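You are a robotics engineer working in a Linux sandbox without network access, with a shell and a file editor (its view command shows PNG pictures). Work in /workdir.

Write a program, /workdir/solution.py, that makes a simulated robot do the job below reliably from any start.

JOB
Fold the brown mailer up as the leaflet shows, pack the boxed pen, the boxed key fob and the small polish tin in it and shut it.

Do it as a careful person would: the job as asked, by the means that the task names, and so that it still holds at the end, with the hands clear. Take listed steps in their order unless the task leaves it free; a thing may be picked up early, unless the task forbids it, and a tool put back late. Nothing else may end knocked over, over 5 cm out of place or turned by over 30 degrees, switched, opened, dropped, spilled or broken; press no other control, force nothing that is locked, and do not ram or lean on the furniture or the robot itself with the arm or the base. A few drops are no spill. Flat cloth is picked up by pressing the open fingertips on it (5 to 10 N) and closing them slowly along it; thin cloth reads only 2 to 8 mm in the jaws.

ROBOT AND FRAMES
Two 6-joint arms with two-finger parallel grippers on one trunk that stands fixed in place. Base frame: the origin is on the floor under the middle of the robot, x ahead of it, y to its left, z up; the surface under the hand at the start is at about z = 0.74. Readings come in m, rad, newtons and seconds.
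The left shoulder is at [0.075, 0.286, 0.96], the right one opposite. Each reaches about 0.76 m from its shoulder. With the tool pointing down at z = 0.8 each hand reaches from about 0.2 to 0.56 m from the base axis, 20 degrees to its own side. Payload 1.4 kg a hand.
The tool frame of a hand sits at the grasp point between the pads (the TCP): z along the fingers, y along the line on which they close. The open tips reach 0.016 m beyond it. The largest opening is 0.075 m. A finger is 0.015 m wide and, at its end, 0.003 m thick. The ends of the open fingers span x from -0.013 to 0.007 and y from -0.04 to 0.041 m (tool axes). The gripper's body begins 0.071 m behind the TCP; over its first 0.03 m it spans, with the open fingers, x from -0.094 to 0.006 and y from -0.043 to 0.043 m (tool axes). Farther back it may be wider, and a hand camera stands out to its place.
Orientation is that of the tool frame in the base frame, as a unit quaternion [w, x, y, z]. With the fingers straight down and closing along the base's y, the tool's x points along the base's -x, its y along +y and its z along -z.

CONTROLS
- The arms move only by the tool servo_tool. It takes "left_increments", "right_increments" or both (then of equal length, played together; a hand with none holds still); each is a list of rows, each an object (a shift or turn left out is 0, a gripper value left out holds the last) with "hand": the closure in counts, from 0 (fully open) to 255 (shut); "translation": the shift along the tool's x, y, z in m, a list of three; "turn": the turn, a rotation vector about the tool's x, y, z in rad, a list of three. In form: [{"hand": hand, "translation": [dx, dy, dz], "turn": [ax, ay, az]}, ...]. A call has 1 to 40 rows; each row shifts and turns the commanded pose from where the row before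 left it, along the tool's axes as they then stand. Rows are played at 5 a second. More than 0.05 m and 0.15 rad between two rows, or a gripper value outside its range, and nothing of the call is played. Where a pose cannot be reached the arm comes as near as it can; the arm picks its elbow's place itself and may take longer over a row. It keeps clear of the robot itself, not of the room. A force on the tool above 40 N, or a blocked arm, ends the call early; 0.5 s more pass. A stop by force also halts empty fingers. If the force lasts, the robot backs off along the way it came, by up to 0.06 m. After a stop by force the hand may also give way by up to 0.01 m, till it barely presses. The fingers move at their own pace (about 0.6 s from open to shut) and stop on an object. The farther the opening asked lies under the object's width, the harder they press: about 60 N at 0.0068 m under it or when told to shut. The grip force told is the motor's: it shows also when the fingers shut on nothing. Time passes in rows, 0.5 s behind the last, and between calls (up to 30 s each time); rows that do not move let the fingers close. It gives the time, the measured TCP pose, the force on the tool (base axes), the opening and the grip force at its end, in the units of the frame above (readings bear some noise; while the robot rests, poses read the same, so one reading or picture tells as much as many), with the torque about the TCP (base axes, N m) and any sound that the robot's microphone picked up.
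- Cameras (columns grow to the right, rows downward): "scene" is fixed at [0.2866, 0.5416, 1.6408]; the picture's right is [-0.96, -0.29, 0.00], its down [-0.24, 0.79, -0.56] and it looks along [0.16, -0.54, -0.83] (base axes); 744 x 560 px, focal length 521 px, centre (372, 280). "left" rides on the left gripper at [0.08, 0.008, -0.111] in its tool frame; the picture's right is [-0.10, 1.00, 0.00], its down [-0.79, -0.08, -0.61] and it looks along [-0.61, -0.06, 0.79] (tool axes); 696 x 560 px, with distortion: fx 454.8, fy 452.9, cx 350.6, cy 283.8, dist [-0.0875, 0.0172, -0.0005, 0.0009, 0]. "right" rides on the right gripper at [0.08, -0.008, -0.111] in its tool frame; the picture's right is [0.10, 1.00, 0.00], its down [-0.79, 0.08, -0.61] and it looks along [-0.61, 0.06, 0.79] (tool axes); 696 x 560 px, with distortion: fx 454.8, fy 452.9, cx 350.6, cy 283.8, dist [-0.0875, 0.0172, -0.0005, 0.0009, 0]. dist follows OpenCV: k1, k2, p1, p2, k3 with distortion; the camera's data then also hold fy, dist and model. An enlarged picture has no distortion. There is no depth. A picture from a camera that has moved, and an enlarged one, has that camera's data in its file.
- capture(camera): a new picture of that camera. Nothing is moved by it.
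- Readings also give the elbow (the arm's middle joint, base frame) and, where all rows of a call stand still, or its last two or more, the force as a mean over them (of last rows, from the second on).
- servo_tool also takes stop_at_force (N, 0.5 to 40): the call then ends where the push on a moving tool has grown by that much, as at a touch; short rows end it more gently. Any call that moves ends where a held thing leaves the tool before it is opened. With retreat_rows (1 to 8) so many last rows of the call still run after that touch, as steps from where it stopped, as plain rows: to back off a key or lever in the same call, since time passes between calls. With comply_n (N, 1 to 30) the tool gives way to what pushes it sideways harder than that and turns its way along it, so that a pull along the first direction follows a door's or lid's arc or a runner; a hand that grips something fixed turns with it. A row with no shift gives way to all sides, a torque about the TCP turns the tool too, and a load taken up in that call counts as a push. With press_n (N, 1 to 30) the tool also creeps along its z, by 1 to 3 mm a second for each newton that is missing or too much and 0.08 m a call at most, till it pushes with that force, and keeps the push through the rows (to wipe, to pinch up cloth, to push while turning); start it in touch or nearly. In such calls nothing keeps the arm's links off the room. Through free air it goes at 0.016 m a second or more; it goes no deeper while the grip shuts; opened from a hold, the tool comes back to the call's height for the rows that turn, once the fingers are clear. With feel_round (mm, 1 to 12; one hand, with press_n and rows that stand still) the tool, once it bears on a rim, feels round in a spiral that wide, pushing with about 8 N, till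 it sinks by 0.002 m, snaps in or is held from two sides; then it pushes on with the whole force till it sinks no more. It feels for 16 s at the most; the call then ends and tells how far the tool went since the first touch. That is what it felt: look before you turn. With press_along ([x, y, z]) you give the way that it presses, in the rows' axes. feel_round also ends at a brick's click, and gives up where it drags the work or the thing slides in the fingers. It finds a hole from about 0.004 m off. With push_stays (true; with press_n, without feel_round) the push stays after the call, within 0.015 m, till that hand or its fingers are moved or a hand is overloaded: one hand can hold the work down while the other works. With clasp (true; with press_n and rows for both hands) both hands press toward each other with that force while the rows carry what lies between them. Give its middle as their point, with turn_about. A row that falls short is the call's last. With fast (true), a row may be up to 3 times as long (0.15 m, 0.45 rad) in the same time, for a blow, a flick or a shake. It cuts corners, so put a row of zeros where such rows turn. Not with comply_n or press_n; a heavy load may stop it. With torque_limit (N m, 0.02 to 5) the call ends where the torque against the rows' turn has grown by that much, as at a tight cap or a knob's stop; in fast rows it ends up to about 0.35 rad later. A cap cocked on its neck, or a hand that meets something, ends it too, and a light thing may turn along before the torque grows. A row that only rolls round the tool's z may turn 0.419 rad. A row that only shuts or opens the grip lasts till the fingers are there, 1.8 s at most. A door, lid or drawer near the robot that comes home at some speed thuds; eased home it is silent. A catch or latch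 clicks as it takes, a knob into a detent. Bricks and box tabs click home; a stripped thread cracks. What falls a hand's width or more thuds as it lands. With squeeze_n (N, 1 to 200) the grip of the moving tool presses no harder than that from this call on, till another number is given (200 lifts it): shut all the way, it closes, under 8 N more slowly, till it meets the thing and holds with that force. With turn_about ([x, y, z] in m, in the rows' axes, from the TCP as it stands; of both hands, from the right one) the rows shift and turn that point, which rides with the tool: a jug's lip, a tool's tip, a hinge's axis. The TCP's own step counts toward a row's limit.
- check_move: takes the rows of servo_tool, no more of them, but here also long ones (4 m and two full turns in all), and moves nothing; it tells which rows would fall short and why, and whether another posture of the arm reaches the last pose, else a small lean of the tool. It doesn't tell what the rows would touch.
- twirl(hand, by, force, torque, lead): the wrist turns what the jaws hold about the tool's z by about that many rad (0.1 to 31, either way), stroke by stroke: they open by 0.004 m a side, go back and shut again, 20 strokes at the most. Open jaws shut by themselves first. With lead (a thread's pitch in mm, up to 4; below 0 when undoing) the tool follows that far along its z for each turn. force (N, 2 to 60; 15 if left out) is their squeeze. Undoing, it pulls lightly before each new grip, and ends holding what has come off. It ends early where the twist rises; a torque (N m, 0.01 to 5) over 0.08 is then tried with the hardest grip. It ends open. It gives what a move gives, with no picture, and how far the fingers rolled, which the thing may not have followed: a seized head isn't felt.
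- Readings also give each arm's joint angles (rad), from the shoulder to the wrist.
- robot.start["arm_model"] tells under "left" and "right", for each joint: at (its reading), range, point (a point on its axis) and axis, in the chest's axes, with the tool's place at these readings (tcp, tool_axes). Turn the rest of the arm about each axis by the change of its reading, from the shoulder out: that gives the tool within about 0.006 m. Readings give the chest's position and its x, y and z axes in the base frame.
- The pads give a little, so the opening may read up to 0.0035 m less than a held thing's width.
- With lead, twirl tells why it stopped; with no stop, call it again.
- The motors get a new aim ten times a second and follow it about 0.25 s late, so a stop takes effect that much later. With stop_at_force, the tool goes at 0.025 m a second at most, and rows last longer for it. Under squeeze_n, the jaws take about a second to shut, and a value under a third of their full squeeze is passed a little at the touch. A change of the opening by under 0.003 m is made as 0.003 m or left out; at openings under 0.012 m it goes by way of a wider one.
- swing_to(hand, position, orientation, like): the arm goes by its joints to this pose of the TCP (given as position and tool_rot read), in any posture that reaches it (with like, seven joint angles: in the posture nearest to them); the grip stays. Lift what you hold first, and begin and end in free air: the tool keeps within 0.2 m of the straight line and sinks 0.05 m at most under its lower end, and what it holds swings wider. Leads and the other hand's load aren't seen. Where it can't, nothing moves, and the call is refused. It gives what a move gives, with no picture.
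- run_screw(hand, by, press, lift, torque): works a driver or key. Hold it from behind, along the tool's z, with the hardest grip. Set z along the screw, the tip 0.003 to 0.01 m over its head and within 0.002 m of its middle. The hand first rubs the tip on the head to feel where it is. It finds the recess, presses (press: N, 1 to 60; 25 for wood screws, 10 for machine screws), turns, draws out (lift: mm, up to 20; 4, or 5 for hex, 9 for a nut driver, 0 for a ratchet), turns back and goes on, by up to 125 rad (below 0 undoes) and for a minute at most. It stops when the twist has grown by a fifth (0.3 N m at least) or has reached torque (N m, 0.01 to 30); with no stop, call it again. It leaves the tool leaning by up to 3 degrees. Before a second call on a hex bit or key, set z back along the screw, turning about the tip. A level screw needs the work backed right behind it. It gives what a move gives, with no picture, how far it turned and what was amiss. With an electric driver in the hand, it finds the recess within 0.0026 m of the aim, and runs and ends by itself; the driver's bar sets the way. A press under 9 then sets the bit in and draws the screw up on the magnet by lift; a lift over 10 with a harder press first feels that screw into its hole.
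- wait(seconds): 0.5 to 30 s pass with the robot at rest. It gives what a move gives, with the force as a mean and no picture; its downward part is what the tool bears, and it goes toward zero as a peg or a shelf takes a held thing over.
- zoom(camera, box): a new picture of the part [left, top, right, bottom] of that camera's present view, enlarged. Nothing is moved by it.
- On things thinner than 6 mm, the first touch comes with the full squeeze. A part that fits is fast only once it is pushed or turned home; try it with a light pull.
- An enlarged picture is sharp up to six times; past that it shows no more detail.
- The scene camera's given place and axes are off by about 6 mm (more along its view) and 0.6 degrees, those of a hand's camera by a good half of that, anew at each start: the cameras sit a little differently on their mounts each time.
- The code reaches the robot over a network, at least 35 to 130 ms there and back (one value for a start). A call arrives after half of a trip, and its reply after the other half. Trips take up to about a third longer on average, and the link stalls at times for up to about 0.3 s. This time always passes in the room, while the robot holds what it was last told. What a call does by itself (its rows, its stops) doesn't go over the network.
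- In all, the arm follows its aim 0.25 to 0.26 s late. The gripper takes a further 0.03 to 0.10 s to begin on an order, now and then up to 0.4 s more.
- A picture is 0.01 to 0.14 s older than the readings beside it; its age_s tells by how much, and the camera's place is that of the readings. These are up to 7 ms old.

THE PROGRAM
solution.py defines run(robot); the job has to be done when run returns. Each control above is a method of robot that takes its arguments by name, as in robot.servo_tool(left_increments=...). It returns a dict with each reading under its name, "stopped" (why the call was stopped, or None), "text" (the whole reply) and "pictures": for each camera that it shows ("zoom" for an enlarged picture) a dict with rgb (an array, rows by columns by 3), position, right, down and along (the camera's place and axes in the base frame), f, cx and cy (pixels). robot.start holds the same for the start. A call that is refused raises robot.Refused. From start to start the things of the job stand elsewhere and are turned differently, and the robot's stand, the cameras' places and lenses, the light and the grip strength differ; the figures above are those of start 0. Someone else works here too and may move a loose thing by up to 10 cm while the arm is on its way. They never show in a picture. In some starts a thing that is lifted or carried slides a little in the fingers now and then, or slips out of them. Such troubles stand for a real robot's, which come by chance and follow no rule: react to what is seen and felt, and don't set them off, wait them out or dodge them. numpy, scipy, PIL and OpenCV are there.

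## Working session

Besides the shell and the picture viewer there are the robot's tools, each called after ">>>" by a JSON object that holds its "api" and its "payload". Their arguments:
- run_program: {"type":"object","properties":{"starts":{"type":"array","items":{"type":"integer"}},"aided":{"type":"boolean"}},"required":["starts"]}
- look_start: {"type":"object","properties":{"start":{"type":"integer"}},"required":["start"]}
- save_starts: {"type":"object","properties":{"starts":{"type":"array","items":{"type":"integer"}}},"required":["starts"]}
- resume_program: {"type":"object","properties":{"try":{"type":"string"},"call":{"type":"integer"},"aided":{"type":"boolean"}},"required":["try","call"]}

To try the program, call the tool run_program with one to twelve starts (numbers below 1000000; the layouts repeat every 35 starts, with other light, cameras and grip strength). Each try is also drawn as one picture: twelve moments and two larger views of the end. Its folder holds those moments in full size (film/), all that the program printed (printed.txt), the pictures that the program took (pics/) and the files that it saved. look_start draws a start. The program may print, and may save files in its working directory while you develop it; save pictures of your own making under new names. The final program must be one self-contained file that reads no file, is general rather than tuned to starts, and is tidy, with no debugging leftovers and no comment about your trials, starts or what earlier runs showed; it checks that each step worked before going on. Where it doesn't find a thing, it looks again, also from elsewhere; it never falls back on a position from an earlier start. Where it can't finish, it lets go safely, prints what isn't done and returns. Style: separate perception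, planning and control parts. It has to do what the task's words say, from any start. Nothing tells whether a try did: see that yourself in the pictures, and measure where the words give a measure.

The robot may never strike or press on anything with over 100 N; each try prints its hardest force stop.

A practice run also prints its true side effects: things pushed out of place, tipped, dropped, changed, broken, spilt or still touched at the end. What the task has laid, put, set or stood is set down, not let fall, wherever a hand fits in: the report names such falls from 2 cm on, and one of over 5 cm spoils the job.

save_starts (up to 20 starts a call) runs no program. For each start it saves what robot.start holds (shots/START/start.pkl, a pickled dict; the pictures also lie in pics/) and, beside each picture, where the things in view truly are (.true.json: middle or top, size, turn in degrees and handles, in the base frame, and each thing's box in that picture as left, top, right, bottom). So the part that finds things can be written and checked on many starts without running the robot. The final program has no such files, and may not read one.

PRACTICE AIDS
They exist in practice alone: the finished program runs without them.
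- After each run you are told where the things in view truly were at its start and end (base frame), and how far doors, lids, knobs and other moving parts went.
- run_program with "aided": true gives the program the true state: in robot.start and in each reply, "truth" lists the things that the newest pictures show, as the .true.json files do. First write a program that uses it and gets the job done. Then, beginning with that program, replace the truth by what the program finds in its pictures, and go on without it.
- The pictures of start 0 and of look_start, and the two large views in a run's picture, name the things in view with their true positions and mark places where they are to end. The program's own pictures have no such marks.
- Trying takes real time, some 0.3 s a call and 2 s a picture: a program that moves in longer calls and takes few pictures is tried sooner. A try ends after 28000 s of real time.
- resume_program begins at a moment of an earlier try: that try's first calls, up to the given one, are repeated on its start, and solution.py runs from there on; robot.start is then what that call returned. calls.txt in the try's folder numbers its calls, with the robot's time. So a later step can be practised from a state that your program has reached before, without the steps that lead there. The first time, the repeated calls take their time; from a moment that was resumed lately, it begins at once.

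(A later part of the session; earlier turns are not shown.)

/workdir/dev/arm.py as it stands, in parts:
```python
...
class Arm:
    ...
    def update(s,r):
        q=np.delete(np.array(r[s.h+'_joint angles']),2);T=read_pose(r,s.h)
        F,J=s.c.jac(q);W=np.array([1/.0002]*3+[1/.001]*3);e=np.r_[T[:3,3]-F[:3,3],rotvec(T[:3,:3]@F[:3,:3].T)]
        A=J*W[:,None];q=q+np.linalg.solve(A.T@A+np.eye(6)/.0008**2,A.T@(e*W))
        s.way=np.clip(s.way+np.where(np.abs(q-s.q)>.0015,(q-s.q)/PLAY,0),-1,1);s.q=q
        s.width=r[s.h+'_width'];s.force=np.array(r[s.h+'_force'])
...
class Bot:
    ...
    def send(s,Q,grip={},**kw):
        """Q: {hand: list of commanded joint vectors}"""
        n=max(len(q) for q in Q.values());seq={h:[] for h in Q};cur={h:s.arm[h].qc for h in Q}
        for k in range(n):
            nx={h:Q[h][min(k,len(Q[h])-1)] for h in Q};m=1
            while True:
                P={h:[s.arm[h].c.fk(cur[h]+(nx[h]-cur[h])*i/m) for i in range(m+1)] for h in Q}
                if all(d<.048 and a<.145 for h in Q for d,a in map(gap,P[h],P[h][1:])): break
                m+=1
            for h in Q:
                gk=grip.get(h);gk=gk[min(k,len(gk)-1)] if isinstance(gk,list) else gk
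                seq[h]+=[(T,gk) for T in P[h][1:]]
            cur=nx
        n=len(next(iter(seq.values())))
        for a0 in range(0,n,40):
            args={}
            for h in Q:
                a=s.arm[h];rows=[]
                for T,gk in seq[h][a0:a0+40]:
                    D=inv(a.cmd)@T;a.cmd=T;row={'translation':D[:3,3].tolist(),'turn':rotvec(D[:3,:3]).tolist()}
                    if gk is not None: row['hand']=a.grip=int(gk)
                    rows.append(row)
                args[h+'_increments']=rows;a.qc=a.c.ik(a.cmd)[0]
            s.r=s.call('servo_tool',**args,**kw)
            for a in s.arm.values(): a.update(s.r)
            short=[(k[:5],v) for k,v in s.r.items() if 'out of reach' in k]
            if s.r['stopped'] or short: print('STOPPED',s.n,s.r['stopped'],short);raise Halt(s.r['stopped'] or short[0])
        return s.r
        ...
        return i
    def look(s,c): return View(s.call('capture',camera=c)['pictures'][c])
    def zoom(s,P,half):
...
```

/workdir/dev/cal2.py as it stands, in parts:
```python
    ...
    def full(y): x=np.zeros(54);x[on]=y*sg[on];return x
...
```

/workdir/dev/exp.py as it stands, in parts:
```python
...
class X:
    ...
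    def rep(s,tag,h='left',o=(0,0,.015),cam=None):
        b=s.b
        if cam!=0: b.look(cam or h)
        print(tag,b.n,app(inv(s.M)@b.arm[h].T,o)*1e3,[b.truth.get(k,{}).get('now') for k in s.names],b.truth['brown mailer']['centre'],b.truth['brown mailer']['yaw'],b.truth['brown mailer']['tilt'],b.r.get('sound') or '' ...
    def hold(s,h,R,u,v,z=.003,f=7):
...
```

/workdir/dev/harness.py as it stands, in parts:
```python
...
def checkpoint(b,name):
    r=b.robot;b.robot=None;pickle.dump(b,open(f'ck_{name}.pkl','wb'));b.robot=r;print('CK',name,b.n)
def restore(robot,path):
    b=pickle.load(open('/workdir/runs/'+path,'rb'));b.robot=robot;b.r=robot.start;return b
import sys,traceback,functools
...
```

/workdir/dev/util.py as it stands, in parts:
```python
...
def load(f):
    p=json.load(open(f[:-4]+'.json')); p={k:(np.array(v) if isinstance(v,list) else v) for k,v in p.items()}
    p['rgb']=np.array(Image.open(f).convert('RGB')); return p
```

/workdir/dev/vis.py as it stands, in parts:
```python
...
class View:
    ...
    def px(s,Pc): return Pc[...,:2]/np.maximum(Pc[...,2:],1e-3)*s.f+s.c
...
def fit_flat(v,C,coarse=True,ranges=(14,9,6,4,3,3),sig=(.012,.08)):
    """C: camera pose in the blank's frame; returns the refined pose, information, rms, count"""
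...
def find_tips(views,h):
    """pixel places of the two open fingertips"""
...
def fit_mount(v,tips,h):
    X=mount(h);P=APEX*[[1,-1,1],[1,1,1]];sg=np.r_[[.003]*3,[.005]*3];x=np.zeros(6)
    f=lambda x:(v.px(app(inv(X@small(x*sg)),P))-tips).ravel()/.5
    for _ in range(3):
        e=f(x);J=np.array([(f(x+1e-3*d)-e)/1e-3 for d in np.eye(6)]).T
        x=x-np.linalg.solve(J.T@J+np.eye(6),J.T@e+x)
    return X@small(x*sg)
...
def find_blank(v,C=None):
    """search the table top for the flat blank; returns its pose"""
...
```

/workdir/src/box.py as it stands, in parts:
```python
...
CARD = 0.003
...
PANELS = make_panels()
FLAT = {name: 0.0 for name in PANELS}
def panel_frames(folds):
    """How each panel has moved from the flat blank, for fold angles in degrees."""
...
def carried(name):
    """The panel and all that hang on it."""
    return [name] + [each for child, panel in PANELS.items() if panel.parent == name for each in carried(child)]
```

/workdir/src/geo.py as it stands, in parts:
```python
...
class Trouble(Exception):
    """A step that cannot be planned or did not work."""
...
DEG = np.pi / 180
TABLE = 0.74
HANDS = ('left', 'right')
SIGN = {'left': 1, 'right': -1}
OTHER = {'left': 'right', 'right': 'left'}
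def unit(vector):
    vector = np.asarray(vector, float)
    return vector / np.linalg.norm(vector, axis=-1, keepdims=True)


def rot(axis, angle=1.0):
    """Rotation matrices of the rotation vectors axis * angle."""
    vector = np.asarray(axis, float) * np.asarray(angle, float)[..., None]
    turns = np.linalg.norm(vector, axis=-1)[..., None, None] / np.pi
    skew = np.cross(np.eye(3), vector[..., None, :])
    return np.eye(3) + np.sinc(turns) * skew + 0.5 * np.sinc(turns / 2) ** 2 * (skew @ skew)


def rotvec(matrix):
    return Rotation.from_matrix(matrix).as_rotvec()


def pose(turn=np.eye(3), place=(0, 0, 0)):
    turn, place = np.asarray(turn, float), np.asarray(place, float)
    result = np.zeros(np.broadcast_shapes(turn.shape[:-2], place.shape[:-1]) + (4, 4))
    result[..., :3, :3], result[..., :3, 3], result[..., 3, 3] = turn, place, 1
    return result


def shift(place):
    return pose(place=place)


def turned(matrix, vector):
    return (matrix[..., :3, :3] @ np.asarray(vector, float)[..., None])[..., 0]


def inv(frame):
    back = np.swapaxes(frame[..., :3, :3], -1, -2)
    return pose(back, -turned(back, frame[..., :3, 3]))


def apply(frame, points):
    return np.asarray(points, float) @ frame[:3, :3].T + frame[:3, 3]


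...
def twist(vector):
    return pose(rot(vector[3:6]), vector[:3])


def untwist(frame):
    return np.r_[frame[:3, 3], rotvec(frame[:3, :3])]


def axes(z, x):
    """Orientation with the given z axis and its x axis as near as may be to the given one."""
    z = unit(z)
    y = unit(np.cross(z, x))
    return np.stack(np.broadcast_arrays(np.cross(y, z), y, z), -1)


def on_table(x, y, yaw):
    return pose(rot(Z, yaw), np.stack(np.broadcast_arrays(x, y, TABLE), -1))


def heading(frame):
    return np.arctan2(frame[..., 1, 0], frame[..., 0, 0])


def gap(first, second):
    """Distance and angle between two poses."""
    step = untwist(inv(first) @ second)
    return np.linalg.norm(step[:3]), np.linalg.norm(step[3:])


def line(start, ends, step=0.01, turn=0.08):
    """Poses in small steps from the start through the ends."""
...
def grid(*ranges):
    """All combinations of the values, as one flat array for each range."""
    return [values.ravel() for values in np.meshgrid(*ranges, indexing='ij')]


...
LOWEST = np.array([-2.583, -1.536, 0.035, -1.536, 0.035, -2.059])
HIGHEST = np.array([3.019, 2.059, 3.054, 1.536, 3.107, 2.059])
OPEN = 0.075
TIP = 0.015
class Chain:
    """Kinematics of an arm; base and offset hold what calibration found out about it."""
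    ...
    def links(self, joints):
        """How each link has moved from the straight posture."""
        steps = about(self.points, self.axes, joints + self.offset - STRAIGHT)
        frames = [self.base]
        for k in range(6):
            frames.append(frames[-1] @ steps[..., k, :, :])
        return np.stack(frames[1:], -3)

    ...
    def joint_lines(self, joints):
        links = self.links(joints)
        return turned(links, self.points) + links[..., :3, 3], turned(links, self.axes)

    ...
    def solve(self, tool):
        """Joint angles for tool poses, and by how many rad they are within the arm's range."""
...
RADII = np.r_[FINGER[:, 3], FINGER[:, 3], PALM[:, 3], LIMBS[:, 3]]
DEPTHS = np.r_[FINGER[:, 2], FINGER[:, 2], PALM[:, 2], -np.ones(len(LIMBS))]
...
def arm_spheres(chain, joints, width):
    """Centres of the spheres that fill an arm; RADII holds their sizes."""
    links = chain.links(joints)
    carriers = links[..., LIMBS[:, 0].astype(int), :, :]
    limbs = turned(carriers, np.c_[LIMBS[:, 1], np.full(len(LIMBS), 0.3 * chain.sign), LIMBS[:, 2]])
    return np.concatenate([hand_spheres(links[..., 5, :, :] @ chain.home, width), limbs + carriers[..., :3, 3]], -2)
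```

```bash
cd /workdir/src
cat > plan.py <<'E'
from box import *
# ======================================================================================================================
# Planning: what is in the way, and ways round it
# ======================================================================================================================

STAND_FRONT, STAND_TOP, LEDGE_FRONT = 0.16, 0.86, 0.272
GOOD_ENOUGH = 0.25


class Slab:
    """A convex outline in the xy plane of a frame, from z = 0 up to a height."""

    def __init__(self, frame, sides, height):
        self.frame, self.sides, self.height = frame, sides, height

    @classmethod
    def block(cls, frame, length, width, height):
        sides = np.array([(1, 0, -length / 2), (-1, 0, -length / 2), (0, 1, -width / 2), (0, -1, -width / 2)])
        return cls(frame, sides, height)

    def distance(self, points):
        back = inv(self.frame)
        planes = np.r_[self.sides[:, :2] @ back[:2] + np.outer(self.sides[:, 2], [0, 0, 0, 1]), back[2:3]]
        values = planes[:, :3].astype(points.dtype) @ points.reshape(-1, 3).T + planes[:, 3:].astype(points.dtype)
        beside, above = values[:-1].max(0), np.abs(values[-1] - self.height / 2) - self.height / 2
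        outside = np.hypot(np.maximum(beside, 0), np.maximum(above, 0))
        return (outside + np.minimum(np.maximum(beside, above), 0)).reshape(points.shape[:-1])


STAND = Slab.block(pose(place=[STAND_FRONT - 0.3, 0, 0]), 0.6, 2, STAND_TOP)


class World:
    """What is known about the room: the arms' kinematics, the mailer, and the other things on the table."""

    def __init__(self):
        self.chains = {hand: Chain(hand) for hand in HANDS}
        self.place, self.folds, self.things = None, dict(FLAT), {}

    def but(self, place=None, folds=()):
        """The same world with the mailer elsewhere or folded otherwise."""
        other = World.__new__(World)
        other.chains, other.things = self.chains, self.things
        other.place, other.folds = self.place if place is None else place, {**self.folds, **dict(folds)}
        return other

    def frames(self):
        return {name: self.place @ frame for name, frame in panel_frames(self.folds).items()}

    def crease(self, name):
        """A point on a panel's crease and the axis about which it folds, in the base frame."""
        frame = self.frames()[name]
        return apply(frame, PANELS[name].hinge), turned(frame, PANELS[name].axis)

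    def slabs(self):
        frames = {} if self.place is None else self.frames()
        return {**self.things, **{name: Slab(frame, PANELS[name].sides, CARD) for name, frame in frames.items()}}

    def clearance(self, spheres, touch=(), reach=0.02):
        """Least distance of arms from the room; the fingers may touch the named things as far up as reach."""
        spheres = spheres.astype(np.float32)
        spared = np.where(DEPTHS > TIP - reach, 1, 0).astype(np.float32)
        nearest = spheres[..., 2] - TABLE + (spared if 'table' in touch else 0)
        nearest = np.minimum(nearest, STAND.distance(spheres) + (DEPTHS < -0.5))
        for name, slab in self.slabs().items():
            nearest = np.minimum(nearest, slab.distance(spheres) + (spared if name in touch else 0))
        return (nearest - RADII).min(-1)


def apart(spheres, others):
    """Least distance of arms from the postures of the other arm, less an allowance for their bulk."""
    bulky = (RADII > 0.005) | (DEPTHS > 0.013)
    ours, theirs = spheres[..., bulky, :].astype(np.float32), others[..., bulky, :].reshape(-1, 3).astype(np.float32)
    squares = (ours ** 2).sum(-1)[..., None] + (theirs ** 2).sum(-1) - 2 * ours @ theirs.T
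    sizes = np.resize(RADII[bulky], len(theirs)).astype(np.float32)
    return ((np.sqrt(np.maximum(squares, 0)) - sizes).min(-1) - RADII[bulky]).min(-1) - 0.012


def merit(clearance, margin=np.inf):
    return np.minimum(np.tanh(clearance / 0.014), np.tanh(margin / 0.2))


class Station:
    """One moment of a move, for all its candidates: tool poses, opening, the world then, and what may be touched."""

    def __init__(self, tools, width, world, touch=(), reach=0.02):
        self.tools, self.width, self.world, self.touch, self.reach = tools, width, world, touch, reach

    def spheres(self, hand, which):
        chain = self.world.chains[hand]
        return arm_spheres(chain, chain.solve(self.tools[which])[0], self.width)


def rate(hand, stations, others=None):
    """Merit of each candidate, from 1 for roomy down to 0 and less for impossible."""
    merits = np.ones(len(stations[0].tools))
    for station in stations:
        tips = station.tools[:, :3, 3] + TIP * station.tools[:, :3, 2]
        over_ledge = np.where(tips[:, 2] < TABLE + 0.022, tips[:, 0] - LEDGE_FRONT + 0.005, 1)
        merits = np.minimum(merits, merit(over_ledge, station.world.chains[hand].solve(station.tools)[1]))
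    for station in stations:
        alive = np.flatnonzero(merits > 0.1)
        if len(alive):
            spheres = station.spheres(hand, alive)
            room = station.world.clearance(spheres, station.touch, station.reach)
            room = room if others is None else np.minimum(room, apart(spheres, others))
            merits[alive] = np.minimum(merits[alive], merit(room))
    return merits


def orientations(steepest=75, step=15, rolls=12):
    """Tool orientations spread over all that lean no farther than so many degrees from straight down."""
    directions = [-Z]
    for lean in np.arange(step, steepest + 1, step) * DEG:
        count = int(round(360 * np.sin(lean) / step))
        directions += [rot(Z, 2 * np.pi * k / count) @ rot(Y, lean) @ -Z for k in range(count)]
    return (axes(directions, unit([-1, 0.01, 0.3]))[:, None] @ rot(Z, np.arange(rolls) * 2 * np.pi / rolls)).reshape(-1, 3, 3)


def route(world, hand, start, goal, width, others):
    """Joint angles in small steps along a free way between two postures."""
    chain, rng = world.chains[hand], np.random.default_rng(0)

    def room(joints):
        spheres = arm_spheres(chain, joints, width)
        return np.minimum(world.clearance(spheres), apart(spheres, others))

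    def steps(first, last):
        count = max(np.abs(last - first).max() / 0.05, gap(chain.tool(first), chain.tool(last))[0] / 0.012)
        return np.linspace(first, last, int(count) + 2)[1:]

    ends = np.array([start, goal])
    end_room, end_spheres = room(ends) - 0.002, arm_spheres(chain, ends, width)

    def is_free(first, last):
        joints = steps(first, last)
        travel = np.linalg.norm(arm_spheres(chain, joints, width)[:, None] - end_spheres, axis=-1).max(-1)
        return np.all(room(joints) > np.minimum((end_room + 0.12 * travel).min(-1), 0.025))

    tools = chain.tool(ends)
    backed = np.concatenate([shift(Z * up) @ tools @ shift(-Z * back) @ pose(rot(Y, lean))
                             for up in (0, 0.05, 0.12, 0.2) for back in (0, 0.04, 0.09) for lean in (0, 0.4, -0.4)])
    backed, margins = chain.solve(backed)
    mixed = start + (goal - start) * rng.uniform(0, 1, (400, 1)) + rng.normal(0, 0.35, (400, 6)) - [0, 0.25, 0, 0, 0, 0]
    nodes = np.r_[backed[margins > 0.05], np.clip(mixed, LOWEST + 0.15, HIGHEST - 0.15)]
    nodes = np.r_[ends, nodes[(room(nodes) > 0.025) & (chain.solve(chain.tool(nodes))[1] > 0.05)][:220]]
    costs = np.linalg.norm((nodes[:, None] - nodes) * [1.5, 1.5, 1.2, 0.7, 0.7, 0.4], axis=-1) + 0.15
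    checked = set()
    for _ in range(700):
        lengths, previous = dijkstra(costs, indices=0, return_predecessors=True)
        if np.isinf(lengths[1]):
            break
        way = [1]
        while way[0] != 0:
            way.insert(0, previous[way[0]])
        legs = list(zip(way, way[1:]))
        blocked = next((leg for leg in legs if leg not in checked and not is_free(*nodes[list(leg)])), None)
        if blocked is None:
            return [steps(nodes[first], nodes[last]) for first, last in legs]
        checked.update(legs[:legs.index(blocked)])
        costs[blocked] = costs[blocked[::-1]] = 0
        costs[blocked[0]] *= 1 + 0.03 * (blocked[0] > 1)
        costs[:, blocked[1]] *= 1 + 0.03 * (blocked[1] > 1)
    raise Trouble(f'no free way for the {hand} arm')
E
cat > moves.py <<'E'
from plan import *
# ======================================================================================================================
# Planning: moves on the mailer. Each holds many candidates side by side until one is picked.
# ======================================================================================================================

SPRING_BACK = 28
STIFFNESS = 0.75
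TIP_CORNERS = np.array([(x, y, TIP) for x in (0.0055, -0.005) for y in (0.0025, -0.0025)])


def tip_against(turn, point, direction):
    """Pose of the shut gripper whose tip, coming along the direction, just touches the plane through the point."""
    lead = (turned(np.swapaxes(turn, -1, -2), direction) @ TIP_CORNERS.T).max(-1, keepdims=True)
    lead = lead - TIP * (turn[..., 2] * direction).sum(-1, keepdims=True)
    return pose(turn, point - direction * lead) @ shift(-Z * TIP)


def crease_torque(name):
    """Torque at which a crease gives way."""
    outline = PANELS[name].outline
    on_crease = np.abs((outline - PANELS[name].hinge[:2]) @ PANELS[name].outward[:2]) < 1e-4
    return STIFFNESS * np.ptp(outline[on_crease] @ PANELS[name].axis[:2])


class Move:
    """Candidates for a move of one hand; the attributes named in varied hold a row for each."""
    varied = ()
    liking = 0

    def pick(self, which):
        move = type(self).__new__(type(self))
        move.__dict__.update(self.__dict__)
        for name in self.varied:
            setattr(move, name, getattr(self, name)[which])
        return move

    def stations(self):
        raise NotImplementedError

    def swept(self):
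        """Spheres of the picked candidate's arm all along the move."""
        return np.array([station.spheres(self.hand, ...) for station in self.stations()])


class Press(Move):
    """The shut fingertips hold a level panel down."""
    varied = ('turn', 'spot', 'liking')
    width = 0

    def __init__(self, hand, worlds, spots, panels=('floor',)):
        turns = orientations(50, 12.5)
        which, where = grid(range(len(turns)), range(len(spots)))
        self.hand, self.worlds, self.world, self.panels = hand, worlds, worlds[0], panels
        self.turn, self.spot = turns[which], np.array(spots)[where]
        self.liking = -0.15 * self.turn[:, 2, 2]

    def at(self, height=0.0):
        return tip_against(self.turn, apply(self.world.place, self.spot) + Z * height, -Z)

    def clear(self):
        return self.at(0.008) @ shift(-Z * 0.04)

    def stations(self):
        touch = self.panels + ('table',)
        return ([Station(self.clear(), 0, world) for world in (self.worlds[0], self.worlds[-1])]
                + [Station(self.at(), 0, world, touch) for world in self.worlds])


class Sweep(Move):
    """A fingertip turns a panel about its crease by way of a spot on that panel or on one that it carries."""

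    def __init__(self, hand, world, name, carrier, end):
        self.hand, self.world, self.name, self.carrier = hand, world, name, carrier
        self.start, self.end = world.folds[name], end
        self.way = np.sign(end - self.start)

    def world_at(self, angle):
        return self.world.but(folds={self.name: angle})

    def turn_at(self, angle):
        return rot(self.world.crease(self.name)[1], self.follow * (angle - self.start) * DEG) @ self.turn

    def rest(self):
        """Where the panel is expected to come to rest."""
        return self.start + self.way * max(abs(self.end - self.start) - SPRING_BACK, 0)

    def angles(self):
        return np.linspace(self.start, self.end, int(abs(self.end - self.start) / 22) + 2)

    def worlds(self):
        return [self.world_at(angle) for angle in np.r_[self.angles(), self.rest()]]

    def lever(self, angle):
        """From the crease to the spot."""
        point, axis = self.world.crease(self.name)
        arm = apply(self.world_at(angle).frames()[self.carrier], self.spot) - point
        return arm - axis * (arm @ axis)[..., None]

    def resistance(self, angle):
        """Force that it takes to keep the panel at this angle."""
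        arm, bent = self.lever(angle), np.clip((angle - self.start) / SPRING_BACK, -1, 1)
        return np.cross(self.world.crease(self.name)[1], arm) * bent * crease_torque(self.name) / (arm @ arm)


class Hook(Sweep):
    """The pad of an open finger takes a panel by its edge: by friction while it lies flat, else from behind."""
    varied = ('turn', 'follow', 'side', 'spot', 'liking')
    width = OPEN

    def __init__(self, hand, world, name, carrier, end, spots, outward, depth):
        super().__init__(hand, world, name, carrier, end)
        self.outward, self.depth = unit(np.r_[outward, 0]), depth
        frame = world.frames()[carrier]
        along = turned(frame, np.cross(Z, self.outward))
        level = unit(np.cross(along, Z))
        if depth:
            choices = np.arange(-15, 61, 15), np.arange(-45, 46, 15), (-25, 0, 25), (0, 0.25, 0.5)
        else:
            choices = (10, 14), np.arange(-15, 16, 5), (-12, 0, 12), (0.5, 0.8)
        tilt, lean, skew, self.follow, self.side, where = grid(*choices, (1, -1), range(len(spots)))
        square = axes(-Z, -self.side[:, None] * along)
        self.turn = rot(Z, skew * DEG) @ rot(along, tilt * DEG) @ rot(level, lean * DEG) @ square
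        self.side = np.sign(square[:, :, 1] @ level)
        self.spot = np.c_[spots, np.zeros(len(spots))][where]
        self.liking = -0.003 * np.abs(lean) - 0.005 * np.abs(skew) - 0.002 * np.abs(tilt - 12)
        self.liking += 0 if depth else 0.3 * self.follow

    def at(self, angle, off=0.0):
        frame, turn = self.world_at(angle).frames()[self.carrier], self.turn_at(angle)
        normal, along = frame[:3, 2], turned(frame, np.cross(Z, self.outward))
        finger = turn[..., 2] - along * (turn[..., 2] @ along)[..., None]
        finger = unit(finger - normal * np.maximum(finger @ normal, 0)[..., None])
        side = np.asarray(self.side)[..., None]
        point = apply(frame, self.spot) + finger * self.depth + turn[..., 1] * side * off
        point[..., 2] = np.maximum(point[..., 2], TABLE) + 0.005 * np.abs(turn[..., 2, 0])
        return pose(turn, point) @ shift(-Z * TIP - Y * side * self.width / 2)

    def clear(self, angle):
        return self.at(angle, 0.012) @ shift(-Z * (0.02 + self.depth))

    def push(self, angle):
        """Force on the panel: what turns it, and a push towards the crease that keeps the pad on the edge."""
        slant = -self.turn_at(angle)[:, 2] @ self.world_at(angle).frames()[self.carrier][:3, 2]
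        inward = -turned(self.world_at(angle).frames()[self.carrier], self.outward)
        return self.resistance(angle) + inward * (3 * np.clip(2 * slant - 0.8, 0, 1) if self.depth else 4)

    def stations(self):
        touch, reach = tuple(carried(self.name)) + ('table',), 0.018 + self.depth
        return ([Station(self.at(angle), self.width, self.world_at(angle), touch, reach) for angle in self.angles()]
                + [Station(self.clear(angle), self.width, self.world_at(angle)) for angle in (self.start, self.rest())])


class Push(Sweep):
    """The shut fingertips push on a panel's face."""
    varied = ('turn', 'follow', 'spot', 'liking')
    width = 0

    def __init__(self, hand, world, name, carrier, end, spots):
        super().__init__(hand, world, name, carrier, end)
        turns = orientations(90, 18, 10)
        which, self.follow, where = grid(range(len(turns)), (0, 0.3, 0.6), range(len(spots)))
        middle = rot(world.crease(name)[1], -self.follow * (end - self.start) / 2 * DEG)
        self.turn, self.spot = middle @ turns[which], np.c_[spots, np.full(len(spots), CARD * (self.way < 0))][where]
        self.liking = -0.1 * self.follow - 0.02 * where

    def at(self, angle, off=0.0):
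        frame = self.world_at(angle).frames()[self.carrier]
        direction = self.way * frame[:3, 2]
        return tip_against(self.turn_at(angle), apply(frame, self.spot) - direction * off, direction)

    def clear(self, angle):
        return self.at(angle, 0.012) @ shift(-Z * 0.03)

    def push(self, angle):
        return self.resistance(angle)

    def stations(self):
        return ([Station(self.at(angle), 0, self.world_at(angle), (self.carrier,), 0.025) for angle in self.angles()]
                + [Station(self.clear(angle), 0, self.world_at(angle)) for angle in (self.start, self.rest())])


def ranked(move, others=None):
    """The possible candidates, best first, with their merits."""
    merits = rate(move.hand, move.stations(), others)
    order = np.argsort(-merits - move.liking)
    order = order[merits[order] > GOOD_ENOUGH]
    return move.pick(order), merits[order]


def best(moves, others=None):
    """The best candidate of any of the moves and its merit, or None."""
    found = [(move.pick(0), merits[0]) for move, merits in (ranked(move, others) for move in moves) if len(merits)]
    return max(found, key=lambda each: each[1] + each[0].liking, default=(None, -1))


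def best_pair(move, holder, tries=14):
    """The best candidates of a move and of the other hand's hold that keep clear of each other, and their merit."""
    move, merits = ranked(move)
    if not len(merits):
        return None, None, -1
    holder, hold_merits = ranked(holder)
    result, top = (None, None, -1), -np.inf
    if len(hold_merits):
        some = np.unique(np.geomspace(1, len(hold_merits), 500).astype(int) - 1)
        holder, hold_merits = holder.pick(some), hold_merits[some]
        held = holder.stations()[-1].spheres(holder.hand, ...)
        for k in np.unique(np.geomspace(1, len(merits), tries).astype(int) - 1):
            one = move.pick(k)
            if merits[k] + one.liking + holder.liking.max() <= top:
                break
            both = np.minimum(np.minimum(hold_merits, merits[k]), merit(apart(held, one.swept())))
            scores = np.where(both > GOOD_ENOUGH, both + holder.liking + one.liking, -np.inf)
            if scores.max() > top:
                top, result = scores.max(), (one, holder.pick(scores.argmax()), both[scores.argmax()])
    return result
E
cat > ctl.py <<'E'
from moves import *
from see import *
# ======================================================================================================================
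# Control of the arms
# ======================================================================================================================

LINK_MASSES = ((1, 0.9, 0.08, 1.09), (2, 0.8, 0.2, 1.27), (3, 0.47, 0.38, 1.3), (4, 0.4, 0.42, 1.284),
               (5, 0.7, 0.48, 1.28))
GAINS = np.array([80, 80, 80, 10, 10, 10])
FLEX = np.array([0, 0.06, 0.06, 0.55, 0.55, 0]) * DEG
PLAY = np.array([0.15, 0.11, 0.05, 0.04, 0.13, 0.14]) * DEG
DROOP = np.array([0, 0.003, 0.003, 0, 0, 0])


class Arm:
    """Turns true tool poses into commands for soft joints with friction, and readings into true tool poses."""

    def __init__(self, hand, chain, reply):
        self.hand, self.chain, self.nominal = hand, chain, Chain(hand)
        self.mount, self.load, self.opening = camera_mount(hand), np.zeros(3), OPEN
        self.lead, self.slack = np.zeros(6), np.zeros(6)
        self.motors = np.delete(reply[f'{hand}_joint angles'], 2)
        self.read(reply)
        self.command, self.goal = self.reading, self.tool

    def read(self, reply):
        w, x, y, z = reply[f'{self.hand}_tool_rot']
        self.reading = pose(Rotation.from_quat([x, y, z, w]).as_matrix(), reply[f'{self.hand}_position'])
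        self.width = reply[f'{self.hand}_width']
        motors = np.delete(reply[f'{self.hand}_joint angles'], 2)
        tool, weights = self.nominal.tool(motors), np.repeat([4, 0.8], 3)
        error = np.r_[self.reading[:3, 3] - tool[:3, 3], rotvec(self.reading[:3, :3] @ tool[:3, :3].T)]
        jacobian = self.nominal.jacobian(motors) * weights[:, None]
        motors = motors + np.linalg.solve(jacobian.T @ jacobian + np.eye(6), jacobian.T @ (error * weights))
        moved = motors - self.motors
        self.slack = np.clip(self.slack + np.where(np.abs(moved) > 0.0015, moved / PLAY, 0), -1, 1)
        self.motors = motors

    def weight(self, joints):
        """Torque of the arm's own weight on each joint."""
        links, (points, directions) = self.nominal.links(joints), self.nominal.joint_lines(joints)
        torque = np.zeros(6)
        for k, mass, x, z in LINK_MASSES:
            levers = apply(links[k], [x, 0.3 * self.chain.sign, z]) - points[:k + 1]
            torque[:k + 1] -= 9.81 * mass * np.cross(directions[:k + 1], levers)[:, 2]
        return torque

    def effort(self, joints, force):
        return self.nominal.jacobian(joints)[:3].T @ force

    def friction(self, joints):
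        """How far each joint's aim has to lead it before it moves."""
        return np.array([7, 2.3 * abs(self.weight(joints)[1]), 19, 14, 15, 15]) * 1e-3

    @property
    def joints(self):
        return self.motors + FLEX * (self.weight(self.motors) - self.effort(self.motors, self.load)) - PLAY * self.slack

    @property
    def tool(self):
        return self.chain.tool(self.joints)

    def spheres(self):
        return arm_spheres(self.chain, self.chain.solve(self.goal)[0], self.opening)

    def aims(self, path, forces):
        """Aims for the motors that take the tool along the path while it pushes with the forces."""
        aims, previous = [], self.chain.solve(self.goal)[0]
        for joints, force in zip(self.chain.solve(np.array(path))[0], forces):
            self.lead, previous = np.clip(self.lead + (joints - previous) / 0.002, -1, 1), joints
            aims.append(joints + self.lead * (self.friction(joints) + PLAY) - FLEX * self.weight(joints) - DROOP
                        + self.effort(joints, force) * (1 / GAINS + FLEX))
        self.goal, self.load = path[-1], np.array(forces[-1], float)
        return aims

    def nudge(self):
        """An aim that takes each joint the rest of its way to the goal."""
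        aim, friction = self.nominal.solve(self.command)[0], self.friction(self.motors)
        error = self.chain.solve(self.goal)[0] - self.joints
        way, off = np.sign(error), np.abs(error) > np.repeat([0.0015, 0.004], 3)
        still = self.motors + self.effort(self.motors, self.load) / GAINS
        self.lead = np.where(off, way, self.lead)
        return np.where(off, still + way * np.maximum((aim - still) * way, 0.85 * friction) + 0.8 * error, aim)


class Body:
    """Both arms and the cameras."""

    def __init__(self, robot, world):
        self.robot, self.world = robot, world
        self.arms = {hand: Arm(hand, world.chains[hand], robot.start) for hand in HANDS}
        self.sounds = []

    def call(self, name, **arguments):
        try:
            return getattr(self.robot, name)(**arguments)
        except self.robot.Refused as refusal:
            raise Trouble(f'{name} was refused: {refusal}') from refusal

    def drive(self, name, **arguments):
        reply = self.call(name, **arguments)
        for arm in self.arms.values():
            arm.read(reply)
        self.sounds += [reply['sound']] if reply.get('sound') else []
        return reply

    def send(self, aims, widths=(), **options):
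        """Play lists of motor aims and of openings, all equally long, by hand."""
        widths, steps = dict(widths), {hand: [] for hand in aims}
        previous = {hand: self.arms[hand].nominal.solve(self.arms[hand].command)[0] for hand in aims}
        for k in range(len(next(iter(aims.values())))):
            aim = {hand: np.clip(aims[hand][k], LOWEST + 0.005, HIGHEST - 0.005) for hand in aims}
            for parts in range(1, 40):
                tools = {hand: self.arms[hand].nominal.tool(np.linspace(previous[hand], aim[hand], parts + 1))
                         for hand in aims}
                if all(np.all(np.less(gap(*pair), (0.048, 0.145))) for way in tools.values() for pair in zip(way, way[1:])):
                    break
            for hand in aims:
                steps[hand] += [(tool, widths[hand][k] if hand in widths else None) for tool in tools[hand][1:]]
            previous = aim
        for first in range(0, len(next(iter(steps.values()))), 40):
            rows = {f'{hand}_increments': [self.row(self.arms[hand], *step) for step in steps[hand][first:first + 40]]
                    for hand in aims}
            reply = self.drive('servo_tool', **rows, **options)
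            short = [f'{key}: {value}' for key, value in reply.items() if 'out of reach' in key]
            if reply['stopped'] or short:
                for hand in aims:
                    self.regain(hand)
                raise Trouble(reply['stopped'] or short[0])

    @staticmethod
    def row(arm, tool, width):
        step, arm.command = untwist(inv(arm.command) @ tool), tool
        row = {'translation': step[:3].tolist(), 'turn': step[3:].tolist()}
        if width is not None:
            row['hand'], arm.opening = int(round(255 * (1 - width / OPEN))), width
        return row

    def regain(self, hand):
        """After a call that ended early, make the commanded pose a known one again."""
        arm = self.arms[hand]
        arm.command = arm.reading
        x, y, z, w = Rotation.from_matrix(arm.command[:3, :3]).as_quat()
        self.drive('swing_to', hand=hand, position=arm.command[:3, 3].tolist(), orientation=[w, x, y, z])
        arm.load, arm.lead = np.zeros(3), np.zeros(6)
        arm.goal = arm.tool

    def follow(self, hand, path, force=(0, 0, 0), width=None, **options):
        """Move through the poses, one a row; force and width are one value or one for each pose."""
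        aims = self.arms[hand].aims(path, np.broadcast_to(force, (len(path), 3)))
        self.send({hand: aims}, {} if width is None else {hand: np.broadcast_to(width, len(path))}, **options)

    def go(self, hand, *tools, step=0.01, **options):
        self.follow(hand, line(self.arms[hand].goal, tools, step), **options)

    def bear(self, hand, force):
        """Change the tool's push gradually."""
        arm = self.arms[hand]
        self.follow(hand, [arm.goal] * 3, np.linspace(arm.load, force, 4)[1:])

    def grip(self, hand, width, **options):
        arm = self.arms[hand]
        self.follow(hand, [arm.goal] * 4, arm.load, width, **options)

    def settle(self, hand, tolerance=0.0015, tries=3):
        arm = self.arms[hand]
        for _ in range(tries):
            if gap(arm.tool @ shift(Z * TIP), arm.goal @ shift(Z * TIP))[0] > tolerance:
                self.send({hand: [arm.nudge()]})

    def travel(self, hand, tool, width=None):
        """Go to a pose through free air."""
        arm = self.arms[hand]
        width = arm.opening if width is None else width
        start, goal = arm.chain.solve(np.array([arm.goal, tool]))[0]
        legs = route(self.world, hand, start, goal, max(width, arm.opening), self.arms[OTHER[hand]].spheres())
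        joints = np.concatenate([np.r_[leg[:-2:2], leg[-2:]] for leg in legs])
        self.follow(hand, list(arm.chain.tool(joints)), width=width)

    def look(self, camera):
        return View(self.call('capture', camera=camera)['pictures'][camera])

    def zoom(self, camera, box):
        return View(self.call('zoom', camera=camera, box=[int(edge) for edge in box])['pictures']['zoom'])
E
cat > see.py <<'E'
from box import *
import sys; sys.path.insert(0,'/workdir/dev')
from vis import View, mount as camera_mount
E
cd /workdir; cat > dev/feas.py <<'E'
import sys,time;sys.path.insert(0,'/workdir/src')
from moves import *
np.set_printoptions(precision=2,suppress=True,linewidth=200)
FLOOR=[(u,v,CARD) for u in(-.03,0,.03) for v in(-.06,-.02,.02,.06)]
def W(x,y,a,**f):
    w=World();w.place=on_table(x,y,a*DEG);return w
def pair(m):
    r=best_pair(m,Press(OTHER[m.hand],m.worlds(),FLOOR));return r
def steps(w,h):
    g=SIGN[h];o={}
    wing=lambda w,e,d:Hook(h,w,'back wall',f'{h} lid wing',e,[(.2372,.112*g),(.2345,.1195*g)],(.94,.34*g),d)
    fr=lambda w,e,d:Hook(h,w,'front wall','front wall',e,[(-.1315,v) for v in(-.075,-.04,.04,.075)],(-1,0),d)
    o['bs']=lambda:wing(w,38,0);o['bh']=lambda:wing(w.but(folds={'back wall':12}),120,.012)
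    w1=w.but(folds={'back wall':88});o['fs']=lambda:fr(w1,38,0);o['fh']=lambda:fr(w1.but(folds={'front wall':12}),118,.012)
    w2=w1.but(folds={'front wall':90})
    o['be']=lambda:Push(h,w2,f'{h} back ear',f'{h} back ear',118,[(.1,.142*g),(.115,.135*g)])
    o['fe']=lambda:Push(h,w2,f'{h} front ear',f'{h} front ear',118,[(-.1,.142*g),(-.115,.135*g)])
    w3=w2.but(folds={f'{s} {e} ear':90 for s in HANDS for e in('front','back')})
    sd=lambda w,e,d:Hook(h,w,f'{h} outer wall',f'{h} inner wall',e,[(u,.249*g) for u in(0,-.03,.03)],(0,g),d)
    o['ss']=lambda:sd(w3,38,0);o['sh']=lambda:sd(w3.but(folds={f'{h} outer wall':12}),90,.012)
    return o
if __name__=='__main__':
  for x,y,a in eval(sys.argv[1]):
    t=time.time();w=W(x,y,a);out=[]
    for h in HANDS:
        out.append(h[0]+': '+' '.join('%s %d/%d'%(k,max(0,best([m])[1]*10),max(0,pair(m)[2]*10)) for k,f in steps(w,h).items() for m in [f()]))
    print(x,y,a,' | '.join(out),round(time.time()-t))
E
python3 dev/feas.py "[(.34,.1,20),(.37,.1,25),(.37,.2,25),(.37,.3,25),(.33,.2,0),(.41,.2,0)]"
```

```text
0.34 0.1 20 l: bs 8/8 bh 7/7 fs 6/0 fh 7/0 be 5/5 fe 6/6 ss 0/0 sh 6/6 | r: bs 0/0 bh 6/6 fs 6/6 fh 7/0 be 6/6 fe 7/7 ss 8/7 sh 8/7 7
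0.37 0.1 25 l: bs 8/8 bh 7/7 fs 8/0 fh 8/0 be 5/5 fe 6/6 ss 0/0 sh 6/6 | r: bs 0/0 bh 2/2 fs 8/8 fh 8/2 be 5/4 fe 7/7 ss 8/7 sh 8/7 8
0.37 0.2 25 l: bs 8/8 bh 8/8 fs 8/0 fh 8/0 be 6/6 fe 6/6 ss 0/0 sh 6/6 | r: bs 0/0 bh 0/0 fs 7/7 fh 8/0 be 5/4 fe 8/7 ss 8/7 sh 8/7 6
0.37 0.3 25 l: bs 7/7 bh 7/7 fs 8/3 fh 8/0 be 5/4 fe 6/4 ss 0/0 sh 6/3 | r: bs 0/0 bh 0/0 fs 0/0 fh 8/0 be 5/5 fe 7/7 ss 0/0 sh 8/7 5
0.33 0.2 0 l: bs 7/7 bh 8/7 fs 0/0 fh 0/0 be 6/6 fe 6/6 ss 7/7 sh 8/7 | r: bs 0/0 bh 7/6 fs 0/0 fh 0/0 be 6/6 fe 6/6 ss 7/7 sh 8/7 5
0.41 0.2 0 l: bs 0/0 bh 6/6 fs 8/8 fh 8/2 be 6/6 fe 7/7 ss 8/6 sh 8/6 | r: bs 0/0 bh 3/3 fs 8/8 fh 8/2 be 5/5 fe 7/7 ss 8/7 sh 8/7 7
```

```bash
cd /workdir; ls src; python3 - <<'E'
import json,glob
for s in (10,17,20,22):
  for c in ('scene','left','right'):
    for x in json.load(open(f'shots/{s}/pics/000_{c}.true.json')):
        if 'board' in x['name'] or 'leaflet' in x['name']: print(s,c,x)
E
grep -h -i "leaflet\|board" runs/025_start17/printed.txt runs/002_start0/printed.txt | head -5; grep -l leaflet shots/*/pics/*.true.json | head
```

```text
box.py
ctl.py
geo.py
moves.py
plan.py
see.pyTraceback (most recent call last):
  File "<stdin>", line 5, in <module>
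TypeError: string indices must be integers, not 'str'
```

```bash
cd /workdir; python3 - <<'E'
import json,glob
print(json.load(open('shots/0/pics/000_left.true.json')).keys())
n=0
for f in sorted(glob.glob('shots/*/pics/*.true.json')+glob.glob('runs/*/pics/*.true.json')):
    for x in json.load(open(f))['things']:
        if 'board' in x['name'] or 'leaflet' in x['name']:
            n+=1
            if n<9: print(f,x)
E
cat runs/025_start17/printed.txt | head -30; tail -4 runs/025_start17/calls.txt | cut -c1-200
```

```text
dict_keys(['time_s', 'things'])
shots/10/pics/000_left.true.json {'name': 'order board', 'centre': [0.54, -0.092, 0.749], 'size': [0.13, 0.25, 0.018], 'yaw': -76.0, 'tilt': 0, 'foot_top_z': [0.74, 0.758], 'box': [-12, 194, 151, 379]}
shots/10/pics/000_right.true.json {'name': 'order board', 'centre': [0.54, -0.092, 0.749], 'size': [0.13, 0.25, 0.018], 'yaw': -76.0, 'tilt': 0, 'foot_top_z': [0.74, 0.758], 'box': [239, 216, 412, 433]}
shots/10/pics/000_scene.true.json {'name': 'order board', 'centre': [0.54, -0.092, 0.749], 'size': [0.13, 0.25, 0.018], 'yaw': -76.0, 'tilt': 0, 'foot_top_z': [0.74, 0.758], 'box': [327, 178, 454, 239]}
shots/11/pics/000_left.true.json {'name': 'order board', 'centre': [0.421, -0.153, 0.749], 'size': [0.13, 0.25, 0.018], 'yaw': 64.0, 'tilt': 0, 'foot_top_z': [0.74, 0.758], 'box': [-12, 133, 21, 324]}
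shots/11/pics/000_right.true.json {'name': 'order board', 'centre': [0.421, -0.153, 0.749], 'size': [0.13, 0.25, 0.018], 'yaw': 64.0, 'tilt': 0, 'foot_top_z': [0.74, 0.758], 'box': [183, 49, 458, 356]}
shots/11/pics/000_scene.true.json {'name': 'order board', 'centre': [0.421, -0.153, 0.749], 'size': [0.13, 0.25, 0.018], 'yaw': 64.0, 'tilt': 0, 'foot_top_z': [0.74, 0.758], 'box': [390, 178, 504, 276]}
shots/17/pics/000_left.true.json {'name': 'order board', 'centre': [0.365, -0.267, 0.749], 'size': [0.13, 0.25, 0.018], 'yaw': -139.0, 'tilt': 0, 'foot_top_z': [0.74, 0.758], 'box': [-11, 126, 115, 392]}
shots/17/pics/000_right.true.json {'name': 'order board', 'centre': [0.365, -0.267, 0.749], 'size': [0.13, 0.25, 0.018], 'yaw': -139.0, 'tilt': 0, 'foot_top_z': [0.74, 0.758], 'box': [110, -12, 499, 290]}
EXC Halt(('left ', 'row 1 (row 1: joint 6 at its end (1 is at the shoulder); short by 0.005 m and 0.07 rad)'))
24 50.5 s servo_tool
25 55.5 s servo_tool
26 56.6 s servo_tool
27 57.4 s servo_tool
```

```bash
cd /workdir/src
cat >> moves.py <<'E'


class Gaze(Move):
    """The hand's camera looks at a point from free air."""
    varied = ('tools', 'liking')

    def __init__(self, hand, world, point, mount, width, distances=(0.24, 0.3), steepest=60):
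        turns = orientations(steepest, 15)
        which, distance = grid(range(len(turns)), distances)
        cameras = pose(turns[which] @ rot(X, -0.12), point - turns[which][:, :, 2] * distance[:, None])
        self.hand, self.world, self.width, self.tools = hand, world, width, cameras @ inv(mount)
        self.liking = np.zeros(len(which))

    def stations(self):
        return [Station(tools, self.width, self.world) for tools in (self.tools, self.tools @ shift(Z * 0.03))]
E
cat > job.py <<'E'
from ctl import *
from vis import find_blank, fit_flat, find_tips, fit_mount
# ======================================================================================================================
# The job
# ======================================================================================================================

PARKED = {'left': pose(rot(Z, 0.9) @ rot(Y, -0.3) @ axes(-Z, -X), [0.29, 0.58, 0.97]),
          'right': pose(rot(Z, -0.2) @ rot(Y, -0.3) @ axes(-Z, -X), [0.36, -0.4, 0.97])}
FLOOR_SPOTS = [(x, y, CARD) for x in (-0.03, 0, 0.03) for y in (-0.06, -0.02, 0.02, 0.06)]


def fit_chain(chain, mount, sightings):
    """Joint offsets and base pose that best explain where the camera was seen to be."""
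    spread = np.repeat([0.015, 0.05, 0.012, 0.008], 3)
    joints, cameras, weights = map(np.array, zip(*sightings))

    def misfit(values):
        chain.offset = values[:6] * spread[:6]
        chain.base = shift(chain.points[0]) @ twist(values[6:] * spread[6:]) @ shift(-chain.points[0])
        errors = inv(cameras) @ chain.tool(joints) @ mount
        errors = np.c_[errors[:, :3, 3], rotvec(errors[:, :3, :3])]
        return np.r_[values, (weights @ errors[..., None]).ravel()]

    return misfit(least_squares(misfit, np.zeros(12), loss='soft_l1', f_scale=2, max_nfev=30).x)[12:].reshape(-1, 6)


class Job:
    def __init__(self, robot):
        self.world = World()
        self.body = Body(robot, self.world)
        self.arms = self.body.arms

    def park(self, hand):
        self.body.travel(hand, PARKED[hand])

    def calibrate(self, hand):
        arm, place = self.arms[hand], self.world.place
        options = [ranked(Gaze(hand, self.world, apply(place, [x, y * SIGN[hand], 0]), arm.mount, OPEN, steepest=45),
                          self.arms[OTHER[hand]].spheres())
                   for x, y in ((0, 0.1), (0.12, 0.06), (0, -0.05))]
        tools = np.concatenate([gaze.tools[merits > 0.8] for gaze, merits in options])
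        joints = arm.chain.solve(tools)[0] * [1.5, 1.5, 1.5, 1, 1, 0.6]
        chosen = [np.linalg.norm(joints - joints.mean(0), axis=1).argmin()]
        while len(chosen) < 7:
            chosen.append(np.linalg.norm(joints[:, None] - joints[chosen], axis=2).min(1).argmax())
        views, postures = [], []
        for k in sorted(chosen, key=lambda k: joints[k, 5]):
            self.body.travel(hand, tools[k], OPEN)
            views.append(self.body.look(hand))
            postures.append(arm.joints)
        arm.mount = fit_mount(views[0], find_tips(views, hand), hand)
        for coarse in (True, False):
            sightings, info = [], []
            for view, joints in zip(views, postures):
                camera, weight, _, count, share = fit_flat(view, inv(place) @ arm.chain.tool(joints) @ arm.mount, coarse,
                                                           (14, 9, 6, 4, 3, 3) if coarse else (8, 5, 3, 3))
                info.append((count, round(float(share), 2)))
                if count > 50 and share > 0.6:
                    spread = np.linalg.inv(weight + np.eye(6)) + np.diag(np.repeat([0.0007, 0.002], 3) ** 2)
                    sightings.append((joints, place @ camera, np.linalg.cholesky(np.linalg.inv(spread)).T))
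            errors = fit_chain(arm.chain, arm.mount, sightings)
        print(hand, info, np.linalg.norm(errors, axis=1), arm.chain.offset / DEG)
        arm.goal = arm.tool
        self.park(hand)

    def hold(self, press, force=8):
        body, hand = self.body, press.hand
        body.travel(hand, press.clear(), 0)
        body.go(hand, press.at(0.006))
        body.settle(hand, 0.003, 1)
        body.go(hand, press.at(-0.001), step=0.003)
        body.bear(hand, -Z * force)

    def let_go(self, press):
        self.body.bear(press.hand, np.zeros(3))
        self.body.go(press.hand, press.at(0.008), press.clear())

    def sweep(self, move, first, last):
        pace = 0.004 / np.linalg.norm(move.lever(first)) / DEG
        angles = np.linspace(first, last, int(abs(last - first) / pace) + 2)[1:]
        self.body.follow(move.hand, [move.at(a) for a in angles], [move.push(a) for a in angles])

    def fold(self, move):
        body, hand, arm = self.body, move.hand, self.arms[move.hand]
        body.travel(hand, move.clear(move.start), move.width)
        near = move.at(move.start, 0.01)
        if isinstance(move, Hook) and not move.depth:
            body.go(hand, shift(Z * 0.005) @ near)
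            body.settle(hand)
            body.go(hand, shift(-Z * 0.002) @ near, step=0.003)
            body.bear(hand, -2 * Z)
            body.go(hand, shift(-Z * 0.002) @ move.at(move.start), step=0.003, force=-2 * Z)
            body.bear(hand, move.push(move.start) - Z)
        else:
            body.go(hand, near)
            body.settle(hand, 0.002, 2)
            body.go(hand, move.at(move.start), step=0.004)
            body.bear(hand, move.push(move.start))
        self.note('in', move)
        self.sweep(move, move.start, move.end)
        self.note('swept', move)
        body.settle(hand)
        self.note('settled', move)
        back = move.rest()
        angles = np.linspace(move.end, back, 8)[1:]
        body.follow(hand, [move.at(a) for a in angles], [move.push(a) * (a - back) / (move.end - back) for a in angles])
        body.go(hand, move.at(back, 0.012), move.clear(back))
        self.world.folds[move.name] = back
        self.note('off', move)
E
cd /workdir; cat > dev/lab.py <<'E'
import sys,pickle,traceback,functools,time
sys.path.insert(0,'/workdir/src');sys.path.insert(0,'/workdir/dev')
from job import *
np.set_printoptions(precision=1,suppress=True,linewidth=220)
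SHORT={n:''.join(w[0] for w in n.split()).upper()+('g' if 'wing' in n else '') for n in PANELS}
class Spy:
    "counts calls and keeps the truth"
    def __init__(s,robot,n=0,truth=None):
        s.robot=robot;s.n=n;s.truth=truth or {};s.start=robot.start;s.Refused=robot.Refused;s.note(robot.start)
    def note(s,r):
        s.clock=r.get('clock',getattr(s,'clock',0));s.fresh=set()
        for t in r.get('truth') or []: k=t['name'].replace('brown mailer ','');s.truth[k]=t;s.fresh.add(k)
    def __getattr__(s,name):
        def f(**kw):
            s.n+=1;r=getattr(s.robot,name)(**kw);s.note(r);s.last=r
            if r.get('sound'): print('   sound',s.n,r['sound'])
            return r
        return f
class Lab(Job):
    @property
    def spy(s): return s.body.robot
    def tplace(s):
        t=s.spy.truth['brown mailer'];return on_table(*t['centre'][:2],(t['yaw']+90)*DEG)
    def state(s):
        t=s.spy.truth;m=t['brown mailer']
        return '(%.3f %.3f %.3f y%d t%d) '%(*m['centre'],m['yaw']+90,m['tilt'])+' '.join('%s%s%.0f'%(SHORT[n],'=' if n in s.spy.fresh else '~',t[n]['now']) for n in PANELS if n in t and abs(t[n]['now'])>.9)
    def note(s,tag,move=None):
        e=''
        if move is not None:
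            a=s.arms[move.hand];e=s.world.place[:3,:3].T@(apply(a.tool,Z*TIP)-apply(a.goal,Z*TIP))*1e3
        print(' ',tag,s.spy.n,'%.0fs'%s.spy.clock,e,s.state())
    def sync(s,cam='scene'):
        if cam: s.body.look(cam)
        t=s.spy.truth
        for n in PANELS:
            if n in s.spy.fresh: s.world.folds[n]=t[n]['now']
        P=s.tplace();D=inv(s.world.place)@P@s.fix
        if np.abs(D[:2,3]).max()>.0015 or abs(heading(D))>1.1*DEG: s.world.place=P@s.fix
        if 'order board' in t:
            b=t['order board'];s.world.things['board']=Slab.block(on_table(*b['centre'][:2],b['yaw']*DEG),.13,.25,.036)
    def begin(s):
        v=View(s.spy.start['pictures']['scene']);s.world.place=M=find_blank(v)[0]
        s.world.things['leaflet']=Slab.block(M@shift([.5,0,0]),.26,.5,.3)
        for h in HANDS: s.park(h)
        s.world.place=s.tplace();s.fix=np.eye(4)
        Pc=apply(inv(v.T)@M,[.09,0,0]);c=v.px(Pc);r=v.f[0]*.28/Pc[2]
        v=s.body.zoom('scene',np.clip([c[0]-r*1.33,c[1]-r,c[0]+r*1.33,c[1]+r],0,[v.w,v.h,v.w,v.h]))
        s.sync()
        for h in HANDS: s.calibrate(h)
        s.sync();print(s.spy.truth.keys()-PANELS.keys())
    def save(s,name):
        spy=s.spy;s.body.robot=None;pickle.dump((s.__dict__,spy.n,spy.truth),open(f'ck_{name}.pkl','wb'));s.body.robot=spy;print('CK',name,spy.n)
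    def tell(s,m,merit=None):
        if m is None: print('NO MOVE');raise Trouble('no move')
        R=s.world.place[:3,:3].T@m.turn
        print(type(m).__name__,m.hand,getattr(m,'name',''),'%.0f'%getattr(m,'end',0),'z',R[:,2]*10,'x',R[:,0]*10,'spot',m.spot*1e3,'f',getattr(m,'follow',''),'' if merit is None else '%.2f'%merit)
def restore(robot,path,cls=Lab):
    d,n,truth=pickle.load(open('/workdir/runs/'+path,'rb'));j=cls.__new__(cls);j.__dict__.update(d);j.body.robot=Spy(robot,n,truth);return j
def quiet(f):
    @functools.wraps(f)
    def g(robot):
        out=sys.stdout;sys.stdout=open('log.txt','w',buffering=1);t=time.time()
        try: f(robot)
        except Exception as e:
            print(''.join(traceback.format_exception(e)[-4:])[-900:]);out.write('EXC '+repr(e)[:200]+'\n')
        finally: print('real %.0f'%(time.time()-t));sys.stdout=out
    return g
E
cat > solution.py <<'E'
import sys; sys.path.insert(0,'/workdir/dev')
from lab import *
@quiet
def run(robot):
    j=Lab(Spy(robot));j.begin();j.save('cal');w=j.world
    wing=lambda w,e,d:Hook('left',w,'back wall','left lid wing',e,[(.2372,.112),(.2345,.1195)],(.94,.34),d)
    m=wing(w.but(folds={'back wall':12}),120,.012)
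    m,p,q=best_pair(m,Press('right',[w]+m.worlds(),FLOOR_SPOTS));j.tell(m,q);j.tell(p)
    j.hold(p);j.save('held')
    m,q=best([wing(w,38,0)],j.arms['right'].spheres());j.tell(m,q);j.fold(m);j.sync();j.save('a')
    for e in (70,100,118):
        m,q=best([wing(w,e,.012)],j.arms['right'].spheres());j.tell(m,q);j.fold(m);j.sync();j.body.look('left');j.save('b%d'%e)
E
```

```text
(no output)
```

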